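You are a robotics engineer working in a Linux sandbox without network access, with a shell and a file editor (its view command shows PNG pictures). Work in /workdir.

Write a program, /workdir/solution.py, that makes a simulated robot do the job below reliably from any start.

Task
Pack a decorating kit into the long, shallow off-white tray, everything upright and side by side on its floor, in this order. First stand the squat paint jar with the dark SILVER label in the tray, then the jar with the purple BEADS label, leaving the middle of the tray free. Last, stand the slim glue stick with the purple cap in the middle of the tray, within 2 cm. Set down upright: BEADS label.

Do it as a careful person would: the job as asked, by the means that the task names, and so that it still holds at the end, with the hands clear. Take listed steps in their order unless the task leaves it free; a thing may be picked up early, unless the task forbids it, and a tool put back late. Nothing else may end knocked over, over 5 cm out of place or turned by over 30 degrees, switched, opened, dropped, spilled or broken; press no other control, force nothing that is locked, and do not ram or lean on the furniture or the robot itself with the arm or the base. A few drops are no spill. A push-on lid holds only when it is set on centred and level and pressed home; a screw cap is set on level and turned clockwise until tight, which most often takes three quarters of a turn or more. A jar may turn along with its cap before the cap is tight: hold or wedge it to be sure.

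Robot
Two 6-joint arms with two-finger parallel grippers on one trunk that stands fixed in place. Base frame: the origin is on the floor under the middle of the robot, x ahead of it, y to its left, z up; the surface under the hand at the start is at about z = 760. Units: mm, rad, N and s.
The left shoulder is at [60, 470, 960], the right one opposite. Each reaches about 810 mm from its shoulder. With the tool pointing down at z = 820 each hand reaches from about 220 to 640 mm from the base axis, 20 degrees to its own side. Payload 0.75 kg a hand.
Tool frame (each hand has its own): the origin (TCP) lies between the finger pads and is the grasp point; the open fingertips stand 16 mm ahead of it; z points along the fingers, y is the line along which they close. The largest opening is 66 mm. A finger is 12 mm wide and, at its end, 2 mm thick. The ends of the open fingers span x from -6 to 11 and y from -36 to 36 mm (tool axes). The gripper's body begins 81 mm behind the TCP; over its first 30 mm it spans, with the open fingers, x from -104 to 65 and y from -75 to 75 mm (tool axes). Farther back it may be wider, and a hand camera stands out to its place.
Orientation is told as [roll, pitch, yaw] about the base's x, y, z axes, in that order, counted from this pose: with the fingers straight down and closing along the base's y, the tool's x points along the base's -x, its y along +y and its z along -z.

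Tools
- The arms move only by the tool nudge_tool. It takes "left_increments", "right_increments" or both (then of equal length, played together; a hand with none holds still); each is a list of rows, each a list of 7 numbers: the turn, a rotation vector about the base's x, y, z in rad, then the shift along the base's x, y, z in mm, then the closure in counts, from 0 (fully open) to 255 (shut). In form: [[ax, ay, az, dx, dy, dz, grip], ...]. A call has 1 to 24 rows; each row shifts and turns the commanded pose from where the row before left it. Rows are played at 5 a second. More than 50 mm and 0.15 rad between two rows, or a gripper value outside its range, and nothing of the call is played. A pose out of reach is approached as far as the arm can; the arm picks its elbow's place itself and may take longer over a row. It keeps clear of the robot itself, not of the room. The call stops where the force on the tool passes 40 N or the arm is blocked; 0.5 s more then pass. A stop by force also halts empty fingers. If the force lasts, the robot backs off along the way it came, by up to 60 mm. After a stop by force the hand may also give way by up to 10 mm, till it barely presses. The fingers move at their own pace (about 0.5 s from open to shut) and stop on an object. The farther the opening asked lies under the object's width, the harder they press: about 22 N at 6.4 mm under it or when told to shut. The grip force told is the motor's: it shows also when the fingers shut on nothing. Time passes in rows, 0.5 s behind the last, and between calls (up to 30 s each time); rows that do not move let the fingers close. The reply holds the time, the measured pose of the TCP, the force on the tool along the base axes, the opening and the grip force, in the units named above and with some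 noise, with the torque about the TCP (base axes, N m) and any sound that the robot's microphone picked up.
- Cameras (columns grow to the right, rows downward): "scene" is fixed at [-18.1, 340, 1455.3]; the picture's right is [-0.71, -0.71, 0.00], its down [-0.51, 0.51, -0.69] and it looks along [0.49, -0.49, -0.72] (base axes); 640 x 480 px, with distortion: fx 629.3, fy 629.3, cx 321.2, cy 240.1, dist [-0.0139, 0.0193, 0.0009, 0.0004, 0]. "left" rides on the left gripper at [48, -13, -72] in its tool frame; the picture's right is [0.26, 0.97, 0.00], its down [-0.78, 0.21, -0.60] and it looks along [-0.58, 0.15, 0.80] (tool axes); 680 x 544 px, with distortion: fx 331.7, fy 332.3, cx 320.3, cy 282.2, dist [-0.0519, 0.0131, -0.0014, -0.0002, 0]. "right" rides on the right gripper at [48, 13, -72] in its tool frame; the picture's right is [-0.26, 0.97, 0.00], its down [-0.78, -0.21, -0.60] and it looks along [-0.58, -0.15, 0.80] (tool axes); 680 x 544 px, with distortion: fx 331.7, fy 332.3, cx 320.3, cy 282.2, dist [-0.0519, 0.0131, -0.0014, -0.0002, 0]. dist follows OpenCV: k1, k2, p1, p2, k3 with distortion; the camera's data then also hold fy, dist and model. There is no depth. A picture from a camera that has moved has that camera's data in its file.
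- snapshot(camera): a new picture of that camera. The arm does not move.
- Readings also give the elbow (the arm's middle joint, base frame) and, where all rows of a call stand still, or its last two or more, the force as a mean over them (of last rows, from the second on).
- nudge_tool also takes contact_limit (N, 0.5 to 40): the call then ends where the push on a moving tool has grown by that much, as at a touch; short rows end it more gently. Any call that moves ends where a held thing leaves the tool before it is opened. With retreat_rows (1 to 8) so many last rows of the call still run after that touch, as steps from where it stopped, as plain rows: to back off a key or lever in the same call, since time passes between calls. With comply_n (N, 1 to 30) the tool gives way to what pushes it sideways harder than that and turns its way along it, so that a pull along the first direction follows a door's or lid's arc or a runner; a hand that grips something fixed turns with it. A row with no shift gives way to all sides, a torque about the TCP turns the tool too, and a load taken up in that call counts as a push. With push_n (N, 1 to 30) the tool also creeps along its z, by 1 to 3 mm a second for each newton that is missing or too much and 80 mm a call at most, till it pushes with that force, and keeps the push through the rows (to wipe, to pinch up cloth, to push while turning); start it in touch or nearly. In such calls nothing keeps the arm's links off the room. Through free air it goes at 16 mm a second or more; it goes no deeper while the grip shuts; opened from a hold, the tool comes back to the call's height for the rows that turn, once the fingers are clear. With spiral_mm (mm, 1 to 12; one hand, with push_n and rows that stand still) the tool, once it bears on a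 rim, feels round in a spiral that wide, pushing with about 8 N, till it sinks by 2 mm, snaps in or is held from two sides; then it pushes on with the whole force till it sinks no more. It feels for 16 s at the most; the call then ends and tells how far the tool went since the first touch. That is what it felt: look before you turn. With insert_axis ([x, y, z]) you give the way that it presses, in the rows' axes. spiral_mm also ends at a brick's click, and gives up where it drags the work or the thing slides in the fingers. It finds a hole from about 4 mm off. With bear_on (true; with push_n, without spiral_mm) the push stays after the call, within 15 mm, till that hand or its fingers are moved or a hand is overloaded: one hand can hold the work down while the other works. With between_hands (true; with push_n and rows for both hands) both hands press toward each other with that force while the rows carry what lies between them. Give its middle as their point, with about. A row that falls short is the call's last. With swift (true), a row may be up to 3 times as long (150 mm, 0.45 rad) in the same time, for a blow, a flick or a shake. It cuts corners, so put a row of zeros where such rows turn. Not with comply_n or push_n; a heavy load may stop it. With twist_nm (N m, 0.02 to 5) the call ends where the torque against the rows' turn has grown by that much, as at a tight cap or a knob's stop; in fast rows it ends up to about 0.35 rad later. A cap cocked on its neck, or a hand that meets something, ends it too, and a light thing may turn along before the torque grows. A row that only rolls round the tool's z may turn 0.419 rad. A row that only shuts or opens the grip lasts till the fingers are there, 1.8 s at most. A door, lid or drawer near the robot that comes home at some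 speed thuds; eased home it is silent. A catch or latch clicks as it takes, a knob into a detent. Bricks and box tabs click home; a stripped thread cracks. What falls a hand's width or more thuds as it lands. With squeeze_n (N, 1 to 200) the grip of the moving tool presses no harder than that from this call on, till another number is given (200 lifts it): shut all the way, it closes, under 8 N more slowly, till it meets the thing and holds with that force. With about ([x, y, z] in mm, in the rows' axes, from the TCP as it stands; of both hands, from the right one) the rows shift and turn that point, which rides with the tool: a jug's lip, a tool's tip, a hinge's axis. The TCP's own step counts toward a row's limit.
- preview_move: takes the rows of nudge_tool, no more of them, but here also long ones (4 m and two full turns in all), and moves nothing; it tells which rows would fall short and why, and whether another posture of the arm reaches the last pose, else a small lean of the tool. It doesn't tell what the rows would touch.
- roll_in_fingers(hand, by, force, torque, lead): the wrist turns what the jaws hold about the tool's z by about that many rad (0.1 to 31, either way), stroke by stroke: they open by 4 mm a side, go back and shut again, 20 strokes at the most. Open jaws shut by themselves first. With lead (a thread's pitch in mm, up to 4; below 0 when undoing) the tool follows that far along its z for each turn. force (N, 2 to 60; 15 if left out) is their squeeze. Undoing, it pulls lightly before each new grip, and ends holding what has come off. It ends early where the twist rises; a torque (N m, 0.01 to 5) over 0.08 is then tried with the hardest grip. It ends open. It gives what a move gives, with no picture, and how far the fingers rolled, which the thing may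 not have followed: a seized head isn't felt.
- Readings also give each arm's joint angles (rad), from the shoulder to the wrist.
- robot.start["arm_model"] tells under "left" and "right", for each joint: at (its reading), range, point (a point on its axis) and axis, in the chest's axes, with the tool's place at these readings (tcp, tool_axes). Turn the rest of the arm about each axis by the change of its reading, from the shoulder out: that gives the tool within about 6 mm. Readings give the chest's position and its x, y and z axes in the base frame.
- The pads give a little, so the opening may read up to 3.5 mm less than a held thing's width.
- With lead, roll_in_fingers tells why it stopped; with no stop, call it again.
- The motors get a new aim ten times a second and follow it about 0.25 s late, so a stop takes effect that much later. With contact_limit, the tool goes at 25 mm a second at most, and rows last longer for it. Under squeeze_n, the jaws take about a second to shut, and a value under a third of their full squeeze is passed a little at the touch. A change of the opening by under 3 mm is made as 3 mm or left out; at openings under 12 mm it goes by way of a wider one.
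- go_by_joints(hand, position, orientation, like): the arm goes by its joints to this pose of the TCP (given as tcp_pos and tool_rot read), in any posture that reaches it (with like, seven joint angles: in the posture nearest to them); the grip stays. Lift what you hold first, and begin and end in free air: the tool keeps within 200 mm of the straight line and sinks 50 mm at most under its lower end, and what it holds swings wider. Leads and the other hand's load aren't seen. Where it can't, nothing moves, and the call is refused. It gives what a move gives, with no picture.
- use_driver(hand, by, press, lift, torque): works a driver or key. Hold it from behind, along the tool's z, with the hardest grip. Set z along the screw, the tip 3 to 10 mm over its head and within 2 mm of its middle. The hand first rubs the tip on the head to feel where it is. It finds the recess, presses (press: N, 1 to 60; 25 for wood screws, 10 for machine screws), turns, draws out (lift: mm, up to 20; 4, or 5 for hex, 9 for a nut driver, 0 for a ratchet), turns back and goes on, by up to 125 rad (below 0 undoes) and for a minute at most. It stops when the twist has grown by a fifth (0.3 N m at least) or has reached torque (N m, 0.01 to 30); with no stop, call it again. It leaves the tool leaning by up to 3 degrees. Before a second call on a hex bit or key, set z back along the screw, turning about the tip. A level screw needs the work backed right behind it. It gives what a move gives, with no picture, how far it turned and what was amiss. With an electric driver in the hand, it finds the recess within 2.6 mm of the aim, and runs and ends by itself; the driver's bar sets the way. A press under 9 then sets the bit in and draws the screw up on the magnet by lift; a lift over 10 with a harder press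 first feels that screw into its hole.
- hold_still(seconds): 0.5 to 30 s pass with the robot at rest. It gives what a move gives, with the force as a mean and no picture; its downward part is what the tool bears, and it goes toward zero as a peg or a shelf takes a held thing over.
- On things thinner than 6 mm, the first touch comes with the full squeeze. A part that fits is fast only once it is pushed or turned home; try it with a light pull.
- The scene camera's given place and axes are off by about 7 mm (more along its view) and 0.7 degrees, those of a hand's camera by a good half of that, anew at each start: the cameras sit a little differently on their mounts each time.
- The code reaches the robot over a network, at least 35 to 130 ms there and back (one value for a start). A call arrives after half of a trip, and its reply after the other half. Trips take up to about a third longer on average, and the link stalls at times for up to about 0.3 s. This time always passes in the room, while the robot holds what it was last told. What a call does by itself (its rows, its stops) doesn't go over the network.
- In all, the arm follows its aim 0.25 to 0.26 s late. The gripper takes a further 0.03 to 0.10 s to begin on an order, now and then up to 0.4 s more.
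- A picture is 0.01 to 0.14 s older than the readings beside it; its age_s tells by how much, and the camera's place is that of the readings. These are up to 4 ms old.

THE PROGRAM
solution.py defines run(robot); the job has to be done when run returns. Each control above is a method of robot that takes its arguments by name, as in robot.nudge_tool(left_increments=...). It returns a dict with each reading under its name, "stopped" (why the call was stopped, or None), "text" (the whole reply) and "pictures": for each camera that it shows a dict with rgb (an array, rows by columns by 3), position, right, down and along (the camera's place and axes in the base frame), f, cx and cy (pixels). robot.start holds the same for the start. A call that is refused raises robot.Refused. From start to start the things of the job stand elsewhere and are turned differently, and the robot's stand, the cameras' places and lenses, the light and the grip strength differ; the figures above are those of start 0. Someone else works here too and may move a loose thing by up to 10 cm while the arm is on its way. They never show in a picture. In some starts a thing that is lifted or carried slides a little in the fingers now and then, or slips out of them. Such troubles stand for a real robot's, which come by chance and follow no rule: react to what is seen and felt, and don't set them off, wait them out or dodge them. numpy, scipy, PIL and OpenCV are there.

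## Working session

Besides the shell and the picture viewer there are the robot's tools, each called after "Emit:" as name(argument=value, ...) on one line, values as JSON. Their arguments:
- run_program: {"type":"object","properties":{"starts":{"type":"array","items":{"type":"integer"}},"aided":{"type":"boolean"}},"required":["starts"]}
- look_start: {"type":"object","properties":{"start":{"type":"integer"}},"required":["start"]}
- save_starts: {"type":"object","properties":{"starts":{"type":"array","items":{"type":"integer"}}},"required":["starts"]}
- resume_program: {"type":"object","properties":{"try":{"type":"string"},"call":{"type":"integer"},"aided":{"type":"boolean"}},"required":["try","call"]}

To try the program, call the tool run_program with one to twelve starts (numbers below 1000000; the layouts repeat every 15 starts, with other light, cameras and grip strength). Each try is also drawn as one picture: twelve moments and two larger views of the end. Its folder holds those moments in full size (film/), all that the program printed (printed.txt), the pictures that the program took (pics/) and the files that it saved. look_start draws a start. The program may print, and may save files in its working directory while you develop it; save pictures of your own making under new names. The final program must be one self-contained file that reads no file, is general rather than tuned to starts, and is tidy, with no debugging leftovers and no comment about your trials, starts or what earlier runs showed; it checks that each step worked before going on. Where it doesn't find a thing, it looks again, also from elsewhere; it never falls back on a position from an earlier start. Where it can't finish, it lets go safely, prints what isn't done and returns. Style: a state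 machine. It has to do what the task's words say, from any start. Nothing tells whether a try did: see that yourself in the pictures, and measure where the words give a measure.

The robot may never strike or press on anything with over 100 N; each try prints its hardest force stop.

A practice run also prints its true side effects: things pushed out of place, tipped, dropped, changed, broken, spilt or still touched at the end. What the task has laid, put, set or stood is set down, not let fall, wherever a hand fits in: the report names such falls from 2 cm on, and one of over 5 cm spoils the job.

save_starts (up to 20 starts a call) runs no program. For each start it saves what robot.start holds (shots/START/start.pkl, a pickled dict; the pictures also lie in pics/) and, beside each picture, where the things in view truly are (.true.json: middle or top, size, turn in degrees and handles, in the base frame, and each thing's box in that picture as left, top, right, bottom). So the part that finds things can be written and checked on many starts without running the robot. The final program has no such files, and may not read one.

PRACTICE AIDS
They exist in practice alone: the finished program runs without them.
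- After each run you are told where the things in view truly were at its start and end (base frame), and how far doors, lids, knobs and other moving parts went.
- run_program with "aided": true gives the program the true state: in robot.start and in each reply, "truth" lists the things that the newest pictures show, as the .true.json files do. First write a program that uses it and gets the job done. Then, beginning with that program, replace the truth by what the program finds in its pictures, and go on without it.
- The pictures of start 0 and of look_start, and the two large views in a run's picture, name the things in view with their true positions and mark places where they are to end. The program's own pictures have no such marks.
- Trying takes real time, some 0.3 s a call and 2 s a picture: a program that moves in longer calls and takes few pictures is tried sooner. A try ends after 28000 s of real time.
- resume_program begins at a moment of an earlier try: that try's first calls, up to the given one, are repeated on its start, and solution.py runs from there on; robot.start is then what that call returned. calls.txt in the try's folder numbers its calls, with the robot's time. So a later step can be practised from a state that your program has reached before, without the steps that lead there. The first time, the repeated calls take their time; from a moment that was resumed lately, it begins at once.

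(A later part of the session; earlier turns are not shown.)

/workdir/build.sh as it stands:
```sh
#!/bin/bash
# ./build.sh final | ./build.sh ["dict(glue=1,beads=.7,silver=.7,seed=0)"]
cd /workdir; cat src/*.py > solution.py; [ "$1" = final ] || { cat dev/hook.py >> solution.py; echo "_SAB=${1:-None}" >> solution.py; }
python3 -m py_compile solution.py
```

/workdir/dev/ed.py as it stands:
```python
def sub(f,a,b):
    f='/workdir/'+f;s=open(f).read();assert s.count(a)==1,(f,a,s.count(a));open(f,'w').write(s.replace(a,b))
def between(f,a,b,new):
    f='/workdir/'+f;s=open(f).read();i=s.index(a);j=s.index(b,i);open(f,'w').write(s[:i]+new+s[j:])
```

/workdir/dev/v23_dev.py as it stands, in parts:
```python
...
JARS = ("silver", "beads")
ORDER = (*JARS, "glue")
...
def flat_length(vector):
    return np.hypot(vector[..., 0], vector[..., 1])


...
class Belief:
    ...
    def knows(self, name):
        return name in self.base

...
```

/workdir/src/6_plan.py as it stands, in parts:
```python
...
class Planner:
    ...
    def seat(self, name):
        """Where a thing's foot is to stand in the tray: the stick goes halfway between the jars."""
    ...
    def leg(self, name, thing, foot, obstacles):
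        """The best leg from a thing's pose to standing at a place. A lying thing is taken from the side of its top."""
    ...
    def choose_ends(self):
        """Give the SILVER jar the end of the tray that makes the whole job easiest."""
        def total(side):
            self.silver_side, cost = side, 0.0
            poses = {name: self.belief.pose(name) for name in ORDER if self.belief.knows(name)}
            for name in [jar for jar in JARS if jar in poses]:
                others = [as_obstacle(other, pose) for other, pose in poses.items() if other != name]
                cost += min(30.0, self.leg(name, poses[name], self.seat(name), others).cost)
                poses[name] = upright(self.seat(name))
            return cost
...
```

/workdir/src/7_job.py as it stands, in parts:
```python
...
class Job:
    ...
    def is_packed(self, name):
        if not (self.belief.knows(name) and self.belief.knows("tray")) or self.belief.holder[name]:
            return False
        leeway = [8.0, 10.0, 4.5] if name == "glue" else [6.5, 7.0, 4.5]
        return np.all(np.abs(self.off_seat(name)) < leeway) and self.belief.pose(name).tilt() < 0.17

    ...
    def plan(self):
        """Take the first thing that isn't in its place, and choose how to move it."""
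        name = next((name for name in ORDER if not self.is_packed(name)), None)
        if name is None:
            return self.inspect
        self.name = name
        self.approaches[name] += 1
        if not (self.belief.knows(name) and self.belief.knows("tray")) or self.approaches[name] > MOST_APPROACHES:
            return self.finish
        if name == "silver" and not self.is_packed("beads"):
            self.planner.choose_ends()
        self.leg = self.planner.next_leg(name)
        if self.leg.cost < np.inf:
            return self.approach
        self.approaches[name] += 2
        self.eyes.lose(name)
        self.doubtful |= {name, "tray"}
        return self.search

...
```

Emit:
run_program(starts=[32,33,34,35,37,38])

```text
start 32: the program ran to its end; ended at 115 s after 96 calls; force stops 0; side effects: none; picture: runs/018_start32/film.png
truly, at the start (base frame, mm): silver paint jar middle [430.0, 240.0, 790.0], turned -90.0 degrees; emblem tray top [512.0, 86.0, 763.0], turned -162.0 degrees; bead jar middle [430.0, -60.0, 799.0], turned -90.0 degrees; glue stick middle [352.0, -34.0, 808.0], turned 21.0 degrees; silver paint jar lid middle [430.0, 240.0, 817.0], turned -90.0 degrees; bead jar lid middle [430.0, -60.0, 835.0], turned -90.0 degrees; emblem tray middle [512.0, 86.0, 766.0], turned -162.0 degrees; press screw middle [600.0, -275.0, 1000.0], turned to 0.0 degrees (shut 0.0, open 1800.0); press yoke middle [615.0, -275.0, 870.0], slid to 0.0 (shut 0.0, open 60.0); press platen middle [615.0, -275.0, 844.0], slid to -0.0 (shut 0.0, open 14.0); glue jar lid middle [725.0, 65.0, 817.0], turned -80.0 degrees
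truly, at the end (base frame, mm): silver paint jar middle [465.0, 71.0, 796.0], turned -101.0 degrees; emblem tray top [512.0, 86.0, 763.0], turned -162.0 degrees; bead jar middle [559.0, 101.0, 803.0], turned -71.0 degrees; glue stick middle [514.0, 85.0, 812.0], turned 86.0 degrees; press screw middle [600.0, -275.0, 1000.0], turned to 0.0 degrees (shut 0.0, open 1800.0); press yoke middle [615.0, -275.0, 870.0], slid to 0.0 (shut 0.0, open 60.0); press platen middle [615.0, -275.0, 844.0], slid to -0.0 (shut 0.0, open 14.0); board clip middle [615.0, 614.0, 776.0], turned to -0.0 degrees (shut 0.0, open 28.0); silver paint jar lid middle [465.0, 73.0, 823.0], turned -101.0 degrees; press-out ring middle [350.0, 800.0, 775.0], turned -90.0 degrees
truly, parts that move: press screw turns from 0 (shut) to 1800 (open) degrees: 0 at the start, 0 to 0 on the way, 0 at the end; press yoke slides from 0 (shut) to 60 (open) mm: 0 at the start, 0 to 0 on the way, 0 at the end; press platen slides from 0 (shut) to 14 (open) mm: -0 at the start, -0 to -0 on the way, -0 at the end; glue gun switch slides from 0 (shut) to 7 (open) mm: 0 at the start, 0 to 0 on the way, 0 at the end; glue gun trigger turns from 0 (shut) to 16 (open) degrees: -0 at the start, -0 to -0 on the way, -0 at the end; board clip turns from 0 (shut) to 28 (open) degrees: -0 at the start, -0 to -0 on the way, -0 at the end
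The kit is packed.

start 33: the program ran to its end; ended at 129 s after 99 calls; force stops 0; side effects: none; picture: runs/018_start33/film.png
truly, at the start (base frame, mm): silver paint jar middle [430.0, 190.0, 790.0], turned -90.0 degrees; emblem tray top [498.0, 34.0, 763.0], turned -120.0 degrees; bead jar middle [430.0, -110.0, 799.0], turned -90.0 degrees; glue stick middle [360.0, 17.0, 808.0], turned 118.0 degrees; silver paint jar lid middle [430.0, 190.0, 817.0], turned -90.0 degrees; bead jar lid middle [430.0, -110.0, 835.0], turned -90.0 degrees; press screw middle [600.0, -325.0, 1000.0], turned to 0.0 degrees (shut 0.0, open 1800.0); emblem tray middle [498.0, 34.0, 766.0], turned -120.0 degrees; press yoke middle [615.0, -325.0, 870.0], slid to 0.0 (shut 0.0, open 60.0); press platen middle [615.0, -325.0, 844.0], slid to -0.0 (shut 0.0, open 14.0)
truly, at the end (base frame, mm): silver paint jar middle [523.0, 76.0, 796.0], turned -90.0 degrees; emblem tray top [499.0, 34.0, 763.0], turned -121.0 degrees; bead jar middle [473.0, -9.0, 803.0], turned -86.0 degrees; glue stick middle [500.0, 29.0, 812.0], turned 123.0 degrees; press screw middle [600.0, -325.0, 1000.0], turned to 0.0 degrees (shut 0.0, open 1800.0); press yoke middle [615.0, -325.0, 870.0], slid to 0.0 (shut 0.0, open 60.0); press platen middle [615.0, -325.0, 844.0], slid to -0.0 (shut 0.0, open 14.0); press-out ring middle [350.0, 750.0, 775.0], turned -90.0 degrees; board clip middle [615.0, 564.0, 776.0], turned to -0.0 degrees (shut 0.0, open 28.0)
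truly, parts that move: press screw turns from 0 (shut) to 1800 (open) degrees: 0 at the start, 0 to 0 on the way, 0 at the end; press yoke slides from 0 (shut) to 60 (open) mm: 0 at the start, 0 to 0 on the way, 0 at the end; press platen slides from 0 (shut) to 14 (open) mm: -0 at the start, -0 to -0 on the way, -0 at the end; board clip turns from 0 (shut) to 28 (open) degrees: -0 at the start, -0 to -0 on the way, -0 at the end; glue gun switch slides from 0 (shut) to 7 (open) mm: 0 at the start, 0 to 0 on the way, 0 at the end
The kit is packed.

start 34: the program ran to its end; ended at 203 s after 157 calls; force stops 0; side effects: none; picture: runs/018_start34/film.png
truly, at the start (base frame, mm): silver paint jar middle [430.0, 240.0, 790.0], turned -90.0 degrees; emblem tray top [568.0, 122.0, 763.0], turned -147.0 degrees; bead jar middle [430.0, -60.0, 799.0], turned -90.0 degrees; glue stick middle [433.0, 32.0, 808.0], turned -92.0 degrees; bead jar lid middle [430.0, -60.0, 835.0], turned -90.0 degrees; silver paint jar lid middle [430.0, 240.0, 817.0], turned -90.0 degrees; press screw middle [600.0, -275.0, 1000.0], turned to 0.0 degrees (shut 0.0, open 1800.0); emblem tray middle [568.0, 122.0, 766.0], turned -147.0 degrees; press yoke middle [615.0, -275.0, 870.0], slid to 0.0 (shut 0.0, open 60.0); press platen middle [615.0, -275.0, 844.0], slid to -0.0 (shut 0.0, open 14.0)
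truly, at the end (base frame, mm): silver paint jar middle [527.0, 95.0, 796.0], turned -66.0 degrees; emblem tray top [568.0, 122.0, 763.0], turned -147.0 degrees; bead jar middle [611.0, 148.0, 803.0], turned 94.0 degrees; glue stick middle [572.0, 121.0, 812.0], turned -31.0 degrees; press screw middle [600.0, -275.0, 1000.0], turned to 0.0 degrees (shut 0.0, open 1800.0); press yoke middle [615.0, -275.0, 870.0], slid to 0.0 (shut 0.0, open 60.0); press platen middle [615.0, -275.0, 844.0], slid to -0.0 (shut 0.0, open 14.0); board clip middle [615.0, 614.0, 776.0], turned to -0.0 degrees (shut 0.0, open 28.0)
truly, parts that move: press screw turns from 0 (shut) to 1800 (open) degrees: 0 at the start, 0 to 0 on the way, 0 at the end; press yoke slides from 0 (shut) to 60 (open) mm: 0 at the start, 0 to 0 on the way, 0 at the end; press platen slides from 0 (shut) to 14 (open) mm: -0 at the start, -0 to -0 on the way, -0 at the end; glue gun switch slides from 0 (shut) to 7 (open) mm: 0 at the start, 0 to 0 on the way, 0 at the end; glue gun trigger turns from 0 (shut) to 16 (open) degrees: -0 at the start, -0 to -0 on the way, -0 at the end; board clip turns from 0 (shut) to 28 (open) degrees: -0 at the start, -0 to -0 on the way, -0 at the end
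A move ended early: stopped in row 6 (left hand): the held thing left the tool; the commanded pose is now the measured one
Lost hold of the BEADS jar; looking for it.
The kit is packed.

start 35: the program ran to its end; ended at 117 s after 104 calls; force stops 0; side effects: none; picture: runs/018_start35/film.png
truly, at the start (base frame, mm): silver paint jar middle [430.0, 190.0, 790.0], turned -90.0 degrees; emblem tray top [495.0, 59.0, 763.0], turned 175.0 degrees; bead jar middle [430.0, -110.0, 799.0], turned -90.0 degrees; glue stick middle [391.0, -32.0, 808.0], turned -68.0 degrees; bead jar lid middle [430.0, -110.0, 835.0], turned -90.0 degrees; silver paint jar lid middle [430.0, 190.0, 817.0], turned -90.0 degrees; emblem tray middle [495.0, 59.0, 766.0], turned 175.0 degrees; press screw middle [600.0, -325.0, 1000.0], turned to 0.0 degrees (shut 0.0, open 1800.0)
truly, at the end (base frame, mm): silver paint jar middle [539.0, 54.0, 796.0], turned -64.0 degrees; emblem tray top [495.0, 57.0, 763.0], turned 174.0 degrees; bead jar middle [447.0, 63.0, 803.0], turned -79.0 degrees; glue stick middle [490.0, 57.0, 812.0], turned -25.0 degrees; press screw middle [600.0, -325.0, 1000.0], turned to 0.0 degrees (shut 0.0, open 1800.0); press yoke middle [615.0, -325.0, 870.0], slid to 0.0 (shut 0.0, open 60.0); press platen middle [615.0, -325.0, 844.0], slid to -0.0 (shut 0.0, open 14.0); bead jar lid middle [447.0, 63.0, 839.0], turned -79.0 degrees
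truly, parts that move: press screw turns from 0 (shut) to 1800 (open) degrees: 0 at the start, 0 to 0 on the way, 0 at the end; press yoke slides from 0 (shut) to 60 (open) mm: 0 at the start, 0 to 0 on the way, 0 at the end; press platen slides from 0 (shut) to 14 (open) mm: -0 at the start, -0 to -0 on the way, -0 at the end; board clip turns from 0 (shut) to 28 (open) degrees: -0 at the start, -0 to -0 on the way, -0 at the end; glue gun switch slides from 0 (shut) to 7 (open) mm: 0 at the start, 0 to 0 on the way, 0 at the end
The kit is packed.

start 37: the program ran to its end; ended at 179 s after 143 calls; force stops 0; side effects: none; picture: runs/018_start37/film.png
truly, at the start (base frame, mm): silver paint jar middle [430.0, 290.0, 790.0], turned -90.0 degrees; emblem tray top [576.0, 141.0, 763.0], turned 64.0 degrees; bead jar middle [430.0, -10.0, 799.0], turned -90.0 degrees; glue stick middle [303.0, 14.0, 808.0], turned 12.0 degrees; bead jar lid middle [430.0, -10.0, 835.0], turned -90.0 degrees; silver paint jar lid middle [430.0, 290.0, 817.0], turned -90.0 degrees; press screw middle [600.0, -225.0, 1000.0], turned to 0.0 degrees (shut 0.0, open 1800.0); press yoke middle [615.0, -225.0, 870.0], slid to 0.0 (shut 0.0, open 60.0); press platen middle [615.0, -225.0, 844.0], slid to -0.0 (shut 0.0, open 14.0); emblem tray middle [576.0, 141.0, 766.0], turned 64.0 degrees; glue brush middle [751.0, 15.0, 848.0], turned 60.0 degrees
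truly, at the end (base frame, mm): silver paint jar middle [555.0, 98.0, 797.0], turned -75.0 degrees; emblem tray top [575.0, 142.0, 763.0], turned 65.0 degrees; bead jar middle [596.0, 188.0, 803.0], turned -66.0 degrees; glue stick middle [576.0, 144.0, 812.0], turned 26.0 degrees; press screw middle [600.0, -225.0, 1000.0], turned to 0.0 degrees (shut 0.0, open 1800.0); press yoke middle [615.0, -225.0, 870.0], slid to 0.0 (shut 0.0, open 60.0); press platen middle [615.0, -225.0, 844.0], slid to -0.0 (shut 0.0, open 14.0); bead jar lid middle [596.0, 188.0, 839.0], turned -66.0 degrees
truly, parts that move: press screw turns from 0 (shut) to 1800 (open) degrees: 0 at the start, 0 to 0 on the way, 0 at the end; press yoke slides from 0 (shut) to 60 (open) mm: 0 at the start, 0 to 0 on the way, 0 at the end; press platen slides from 0 (shut) to 14 (open) mm: -0 at the start, -0 to -0 on the way, -0 at the end; board clip turns from 0 (shut) to 28 (open) degrees: -0 at the start, -0 to -0 on the way, -0 at the end; glue gun switch slides from 0 (shut) to 7 (open) mm: 0 at the start, 0 to 0 on the way, 0 at the end; glue gun trigger turns from 0 (shut) to 16 (open) degrees: -0 at the start, -0 to -0 on the way, -0 at the end
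The kit is packed.

start 38: the program ran to its end; ended at 163 s after 133 calls; force stops 0; side effects: none; picture: runs/018_start38/film.png
truly, at the start (base frame, mm): silver paint jar middle [509.0, -170.0, 790.0], turned -135.0 degrees; emblem tray top [474.0, -318.0, 763.0], turned 102.0 degrees; bead jar middle [297.0, -382.0, 799.0], turned -135.0 degrees; glue stick middle [363.0, -187.0, 808.0], turned -162.0 degrees; bead jar lid middle [297.0, -382.0, 835.0], turned -135.0 degrees; silver paint jar lid middle [509.0, -170.0, 817.0], turned -135.0 degrees; press screw middle [265.0, -654.0, 1000.0], turned to 0.0 degrees (shut 0.0, open 1800.0); emblem tray middle [474.0, -318.0, 766.0], turned 102.0 degrees; press yoke middle [276.0, -665.0, 870.0], slid to 0.0 (shut 0.0, open 60.0); press platen middle [276.0, -665.0, 844.0], slid to -0.0 (shut 0.0, open 14.0); glue jar lid middle [594.0, -502.0, 817.0], turned -125.0 degrees; glue brush middle [542.0, -591.0, 848.0], turned 15.0 degrees; glue brush pot middle [537.0, -573.0, 802.0], turned -135.0 degrees
truly, at the end (base frame, mm): silver paint jar middle [464.0, -270.0, 796.0], turned -144.0 degrees; emblem tray top [474.0, -318.0, 763.0], turned 102.0 degrees; bead jar middle [484.0, -370.0, 803.0], turned -139.0 degrees; glue stick middle [477.0, -323.0, 812.0], turned -122.0 degrees; press screw middle [265.0, -654.0, 1000.0], turned to 0.0 degrees (shut 0.0, open 1800.0); bead jar lid middle [484.0, -370.0, 839.0], turned -139.0 degrees; press yoke middle [276.0, -665.0, 870.0], slid to 0.0 (shut 0.0, open 60.0); press platen middle [276.0, -665.0, 844.0], slid to -0.0 (shut 0.0, open 14.0); silver paint jar lid middle [466.0, -269.0, 823.0], turned -144.0 degrees; emblem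 tray middle [474.0, -318.0, 766.0], turned 102.0 degrees; glue brush middle [542.0, -591.0, 848.0], turned 15.0 degrees; glue brush pot middle [537.0, -573.0, 802.0], turned -135.0 degrees; glue jar lid middle [594.0, -502.0, 817.0], turned -125.0 degrees; iron weight middle [474.0, -651.0, 796.0], turned -135.0 degrees; glue jar middle [594.0, -502.0, 790.0], turned -125.0 degrees; hot-melt stick middle [565.0, -709.0, 851.0], slid to 0.0 (shut 0.0, open 64.0)
truly, parts that move: press screw turns from 0 (shut) to 1800 (open) degrees: 0 at the start, 0 to 0 on the way, 0 at the end; press yoke slides from 0 (shut) to 60 (open) mm: 0 at the start, 0 to 0 on the way, 0 at the end; press platen slides from 0 (shut) to 14 (open) mm: -0 at the start, -0 to -0 on the way, -0 at the end; board clip turns from 0 (shut) to 28 (open) degrees: -0 at the start, -0 to -0 on the way, -0 at the end; glue gun switch slides from 0 (shut) to 7 (open) mm: 0 at the start, 0 to 0 on the way, 0 at the end; hot-melt stick slides from 0 (shut) to 64 (open) mm: 0 at the start, 0 to 0 on the way, 0 at the end
A move ended early: stopped in row 5 (right hand): the held thing left the tool; the commanded pose is now the measured one
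Lost hold of the BEADS jar; looking for it.
A move ended early: stopped in row 5 (right hand): the held thing left the tool; the commanded pose is now the measured one
Lost hold of the BEADS jar; looking for it.
The kit is packed.
```

```bash
cd /workdir && python3 dev/s.py 018
```

```text
start32  Sl8:{5 tmo} Sl15:glchdR(-50,-1,8)w Bl30:{32 bmo} Bl25:glchdR(50,0,4)w Gl20:{63 gmo} Gl20:glchdR(2,-1,4)w?g IF
      TEXT SHIFT ['tray'] [42.7 21.  -0. ] late 0
      TEXT SHIFT ['beads'] [19.3 56.9 -0. ] late 0
      TEXT SHIFT ['glue'] [45.4 40.6 -0. ] late 1
start33  Sl15:{5 tmo} Sl15:glchdR(50,-2,9)w Br20:{37 bmo} Br20:glchdR(-51,1,4)w Gr25:{63 bmi tmo} Sl25:{66 smo bmo} Gr30:glchdR(-4,0,3)w IF
      TEXT SHIFT ['tray'] [ 29.4 -39.5  -0. ] late 0
      TEXT SHIFT ['beads'] [-23.4  55.9  -0. ] late 0
      TEXT SHIFT ['tray', 'silver', 'beads'] [-31.5  55.   -0. ] late 0
start34  Sl15:{7 smi}w{10 smo}?s Sl15:glchdR(-51,0,7)w Bl25:gl{52S smo tmi}c[RECOVER]w{59 bmo}?bt{61S tmo}!t Br-66*:glchdR(-209,-60,0)w Bl25:glchdR(50,-1,5)w Gl15:{124 smo bmo tmo} Gl25:glchdR(3,-3,4)w?g IF
      TEXT SHIFT ['silver'] [-74.1  17.4  -0. ] late 1
      TEXT SHIFT ['tray', 'silver'] [ 61.6 -16.9  -0. ] late 0
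      #54 STOPPED stopped in row 6 (left hand): SLIP gaps 0.0 66.0
      TEXT SHIFT ['tray', 'silver', 'beads'] [60.   0.3 -0. ] late 0
start35  Sl20:{5 tmo} Sl20:gw Sl25:glchdR(47,-2,8)w Bl30:gl{57S smo tmo}chdR(50,-1,4)w Gl15:{72 gmo} Gl15:glchdR(7,1,4)w IF
      TEXT SHIFT ['tray'] [37.2 30.5 -0. ] late 0
      TEXT SHIFT ['tray', 'silver'] [-43.2 -43.8  -0. ] late 0
      TEXT SHIFT ['glue'] [69.5 36.1 -0. ] late 0
start37  Sl15:{9 smi}w{12 smo}?s Sl15:glchdR(46,-2,8)w Bl25:{44 smi tmo} Sl25:{46 smo} Sl20:glchdR(-48,1,7)w Bl20:glchdR(49,1,4)w Gl25:{105 gmi}w{108 gmi}?g{110S gmo}!g Gl25:glchdR(2,1,4)w IF
      TEXT SHIFT ['silver'] [-11.7 -80.5  -0. ] late 2
      TEXT SHIFT ['tray', 'silver'] [ 9.2 70.4 -0. ] late 0
      TEXT SHIFT ['glue'] [-20.   85.8  -0. ] late 2
start38  Sr8:gl{15S tmo}chdR(48,2,8)w Br8:{34 bmo} Br8:gl[RECOVER]w{50 bmo}?b Br8:gl[RECOVER]w{68 bmo}?b Br8:glchdR(-52,0,5)w Gr15:{100 gmo} Gr15:gl{113 gmo}chdR(-5,-3,6)w IF
      TEXT SHIFT ['tray'] [ 9. 62. -0.] late 0
      TEXT SHIFT ['beads'] [ 42.6 -67.3  -0. ] late 2
      #45 STOPPED stopped in row 5 (right hand): SLIP gaps 66.0 0.0
      #63 STOPPED stopped in row 5 (right hand): SLIP gaps 66.0 0.0
      TEXT SHIFT ['glue'] [-6.4 91.2 -0. ] late 2
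```

```bash
cd /workdir && sed -n 4,42p runs/018_start35/dbg.txt | cut -c1-200
```

```text
   TEXT SHIFT ['tray'] [37.2 30.5 -0. ] late 0
PLAN silver 
APPROACH silver left c0.4 lean20 yaw-38/-45 spotNone
   #2 move r [ 307.3 -432.5 1019.9] err(r,t,z) [-2.   1.1  1.5] lead [ -6 -20  -5   3   0 -12]
   #4 move l [400.1 208.6 917.9] err(r,t,z) [-1.2 -0.6 -1.5] lead [-4 -2  0  6 -6 -6]
   #5 look l s:seen(0.92/54/4) t:move(0.91/48/3)  inhand[ 3.8  5.  99.5] gap65.9 intray[-75.3 128.2   0. ] tilt0.0  
PLAN silver 
APPROACH silver left c1.2 lean20 yaw-37/-40 spotNone
   #6 move l [406.1 213.6 917.9] err(r,t,z) [-1.3  0.5 -0.2] lead [-1  3 -7  4  0  5]
   #7 look l s:seen(0.93/53/0) t:seen(0.91/53/1)  inhand[ -0.6  -0.6 100.4] gap65.9 intray[-75.8 126.9   0. ] tilt0.0  
   #8 move l [417.1 205.5 880.3] err(r,t,z) [ 1.8 -0.5 -0. ] lead [ -1  -4 -11   5  -7   3]
   #9 look l s:seen(0.88/63/1) t:seen(0.93/55/1)  inhand[ 0.8  1.  58.9] gap65.9 intray[-75.8 126.3   0. ] tilt0.0  
   #10 move l [426.3 198.9 852.2] err(r,t,z) [2.9 0.6 3.3] lead [  0  -1 -12  -1  -9   4]
   #11 look l s:seen(0.85/77/1) t:seen(0.89/52/0)  inhand[ 4.2  0.1 32.2] gap65.9 intray[-75.9 126.    0. ] tilt0.0  
GRASP silver 
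   #12 trim {4: 17.7} got [-2  3 -6  6 18 -7]
   #13 move l [434.1 193.1 824. ] err(r,t,z) [4.4 0.3 4.4] lead [  4   1 -10 -11  -9  12]
   #14 look l s:seen(0.80/74/1) t:seen(0.81/41/2)  inhand[ 5.8 -0.3  2.2] gap65.9 intray[-76.  126.2   0. ] tilt0.0  
WITHDRAW silver 
   #15 move l [427.2 199.8 865.5] err(r,t,z) [2.1 1.  1.1] lead [  2 -39   0   4   4  -3]
   #16 move l [410.2 212.5 921.6] err(r,t,z) [-1.1 -0.4  1. ] lead [ -2 -34  -3  -1   2   3]
   #17 look l s:seen(0.95/55/1) t:seen(0.95/57/0)  inhand[  5.4  -0.4 103.7] gap65.9 intray[-76.  126.1   0. ] tilt0.0  
SEARCH silver []
SCOUT silver []
PLAN silver 
APPROACH silver left c2.2 lean25 yaw-66/-40 spotNone
   #18 move l [418.  233.3 914.5] err(r,t,z) [1.3 1.3 0.1] lead [ 0  0 -2  2 -3  0]
   #19 look l s:seen(0.92/53/0) t:seen(0.89/58/1)  inhand[ 0.8 -2.3 99.7] gap65.9 intray[-76.  126.1   0. ] tilt0.0  
   #20 move l [424.1 218.4 878.3] err(r,t,z) [0.1 0.4 2. ] lead [  3   3 -15   6 -12  -3]
   #21 look l s:seen(0.59/46/1) t:seen(0.89/62/1)  inhand[-0.1 -0.8 61.6] gap65.9 intray[-76.1 126.1   0. ] tilt0.0  
   #22 move l [428.7 206.8 851.1] err(r,t,z) [1.  0.2 0.3] lead [  2   3 -20   4  -4   0]
   #23 look l s:seen(0.80/69/1) t:seen(0.91/63/0)  inhand[ 1.5 -0.6 30.1] gap65.9 intray[-76.1 125.9   0. ] tilt0.0  
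GRASP silver 
   #24 move l [433.4 195.5 823.9] err(r,t,z) [ 1.  -1.1 -1.5] lead [  1  -4 -13   2  -7   0]
   #25 look l s:seen(0.79/68/1)  inhand[ 0.1  0.3 -2.4] gap65.9 intray[-76.2 125.8   0. ] tilt0.0  
LIFT silver 
   #27 look l s:seen(0.96/68/0)  inhand[ 0.7 -0.2 -2.8] gap57.3 intray[-75.6 125.6   0.4] tilt0.5  
   #28 move l [435.  194.3 853.9] err(r,t,z) [-2.3  1.  -5.2] lead [ -1 -43 -19   6   8  -2]
   #29 look S b:seen(0.99/23/0) g:seen(0.87/20/0) t:seen(0.87/53/1)  inhand[ 0.7 -0.2 -2.8] gap57.3 intray[-77.6 128.2  27. ] tilt0.3  
```

```bash
cd /workdir && python3 - <<'E'
import sys;sys.path.insert(0,'dev')
from ed import *
sub('src/6_plan.py','''                cost += min(30.0, self.leg(name, poses[name], self.seat(name), others).cost)
''','''                if flat_length(poses[name].p - self.seat(name)) > 10.0:
                    cost += 5.0 + min(30.0, self.leg(name, poses[name], self.seat(name), others).cost)
''')
sub('src/7_job.py','''        name = next((name for name in ORDER if not self.is_packed(name)), None)
        if name is None:''','''        if self.belief.knows("tray") and not any(map(self.is_packed, JARS)):
            self.planner.choose_ends()
        name = next((name for name in ORDER if not self.is_packed(name)), None)
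        if name is None:''')
sub('src/7_job.py','''        if name == "silver" and not self.is_packed("beads"):
            self.planner.choose_ends()
''','')
E
./build.sh
```

```text
(no output)
```

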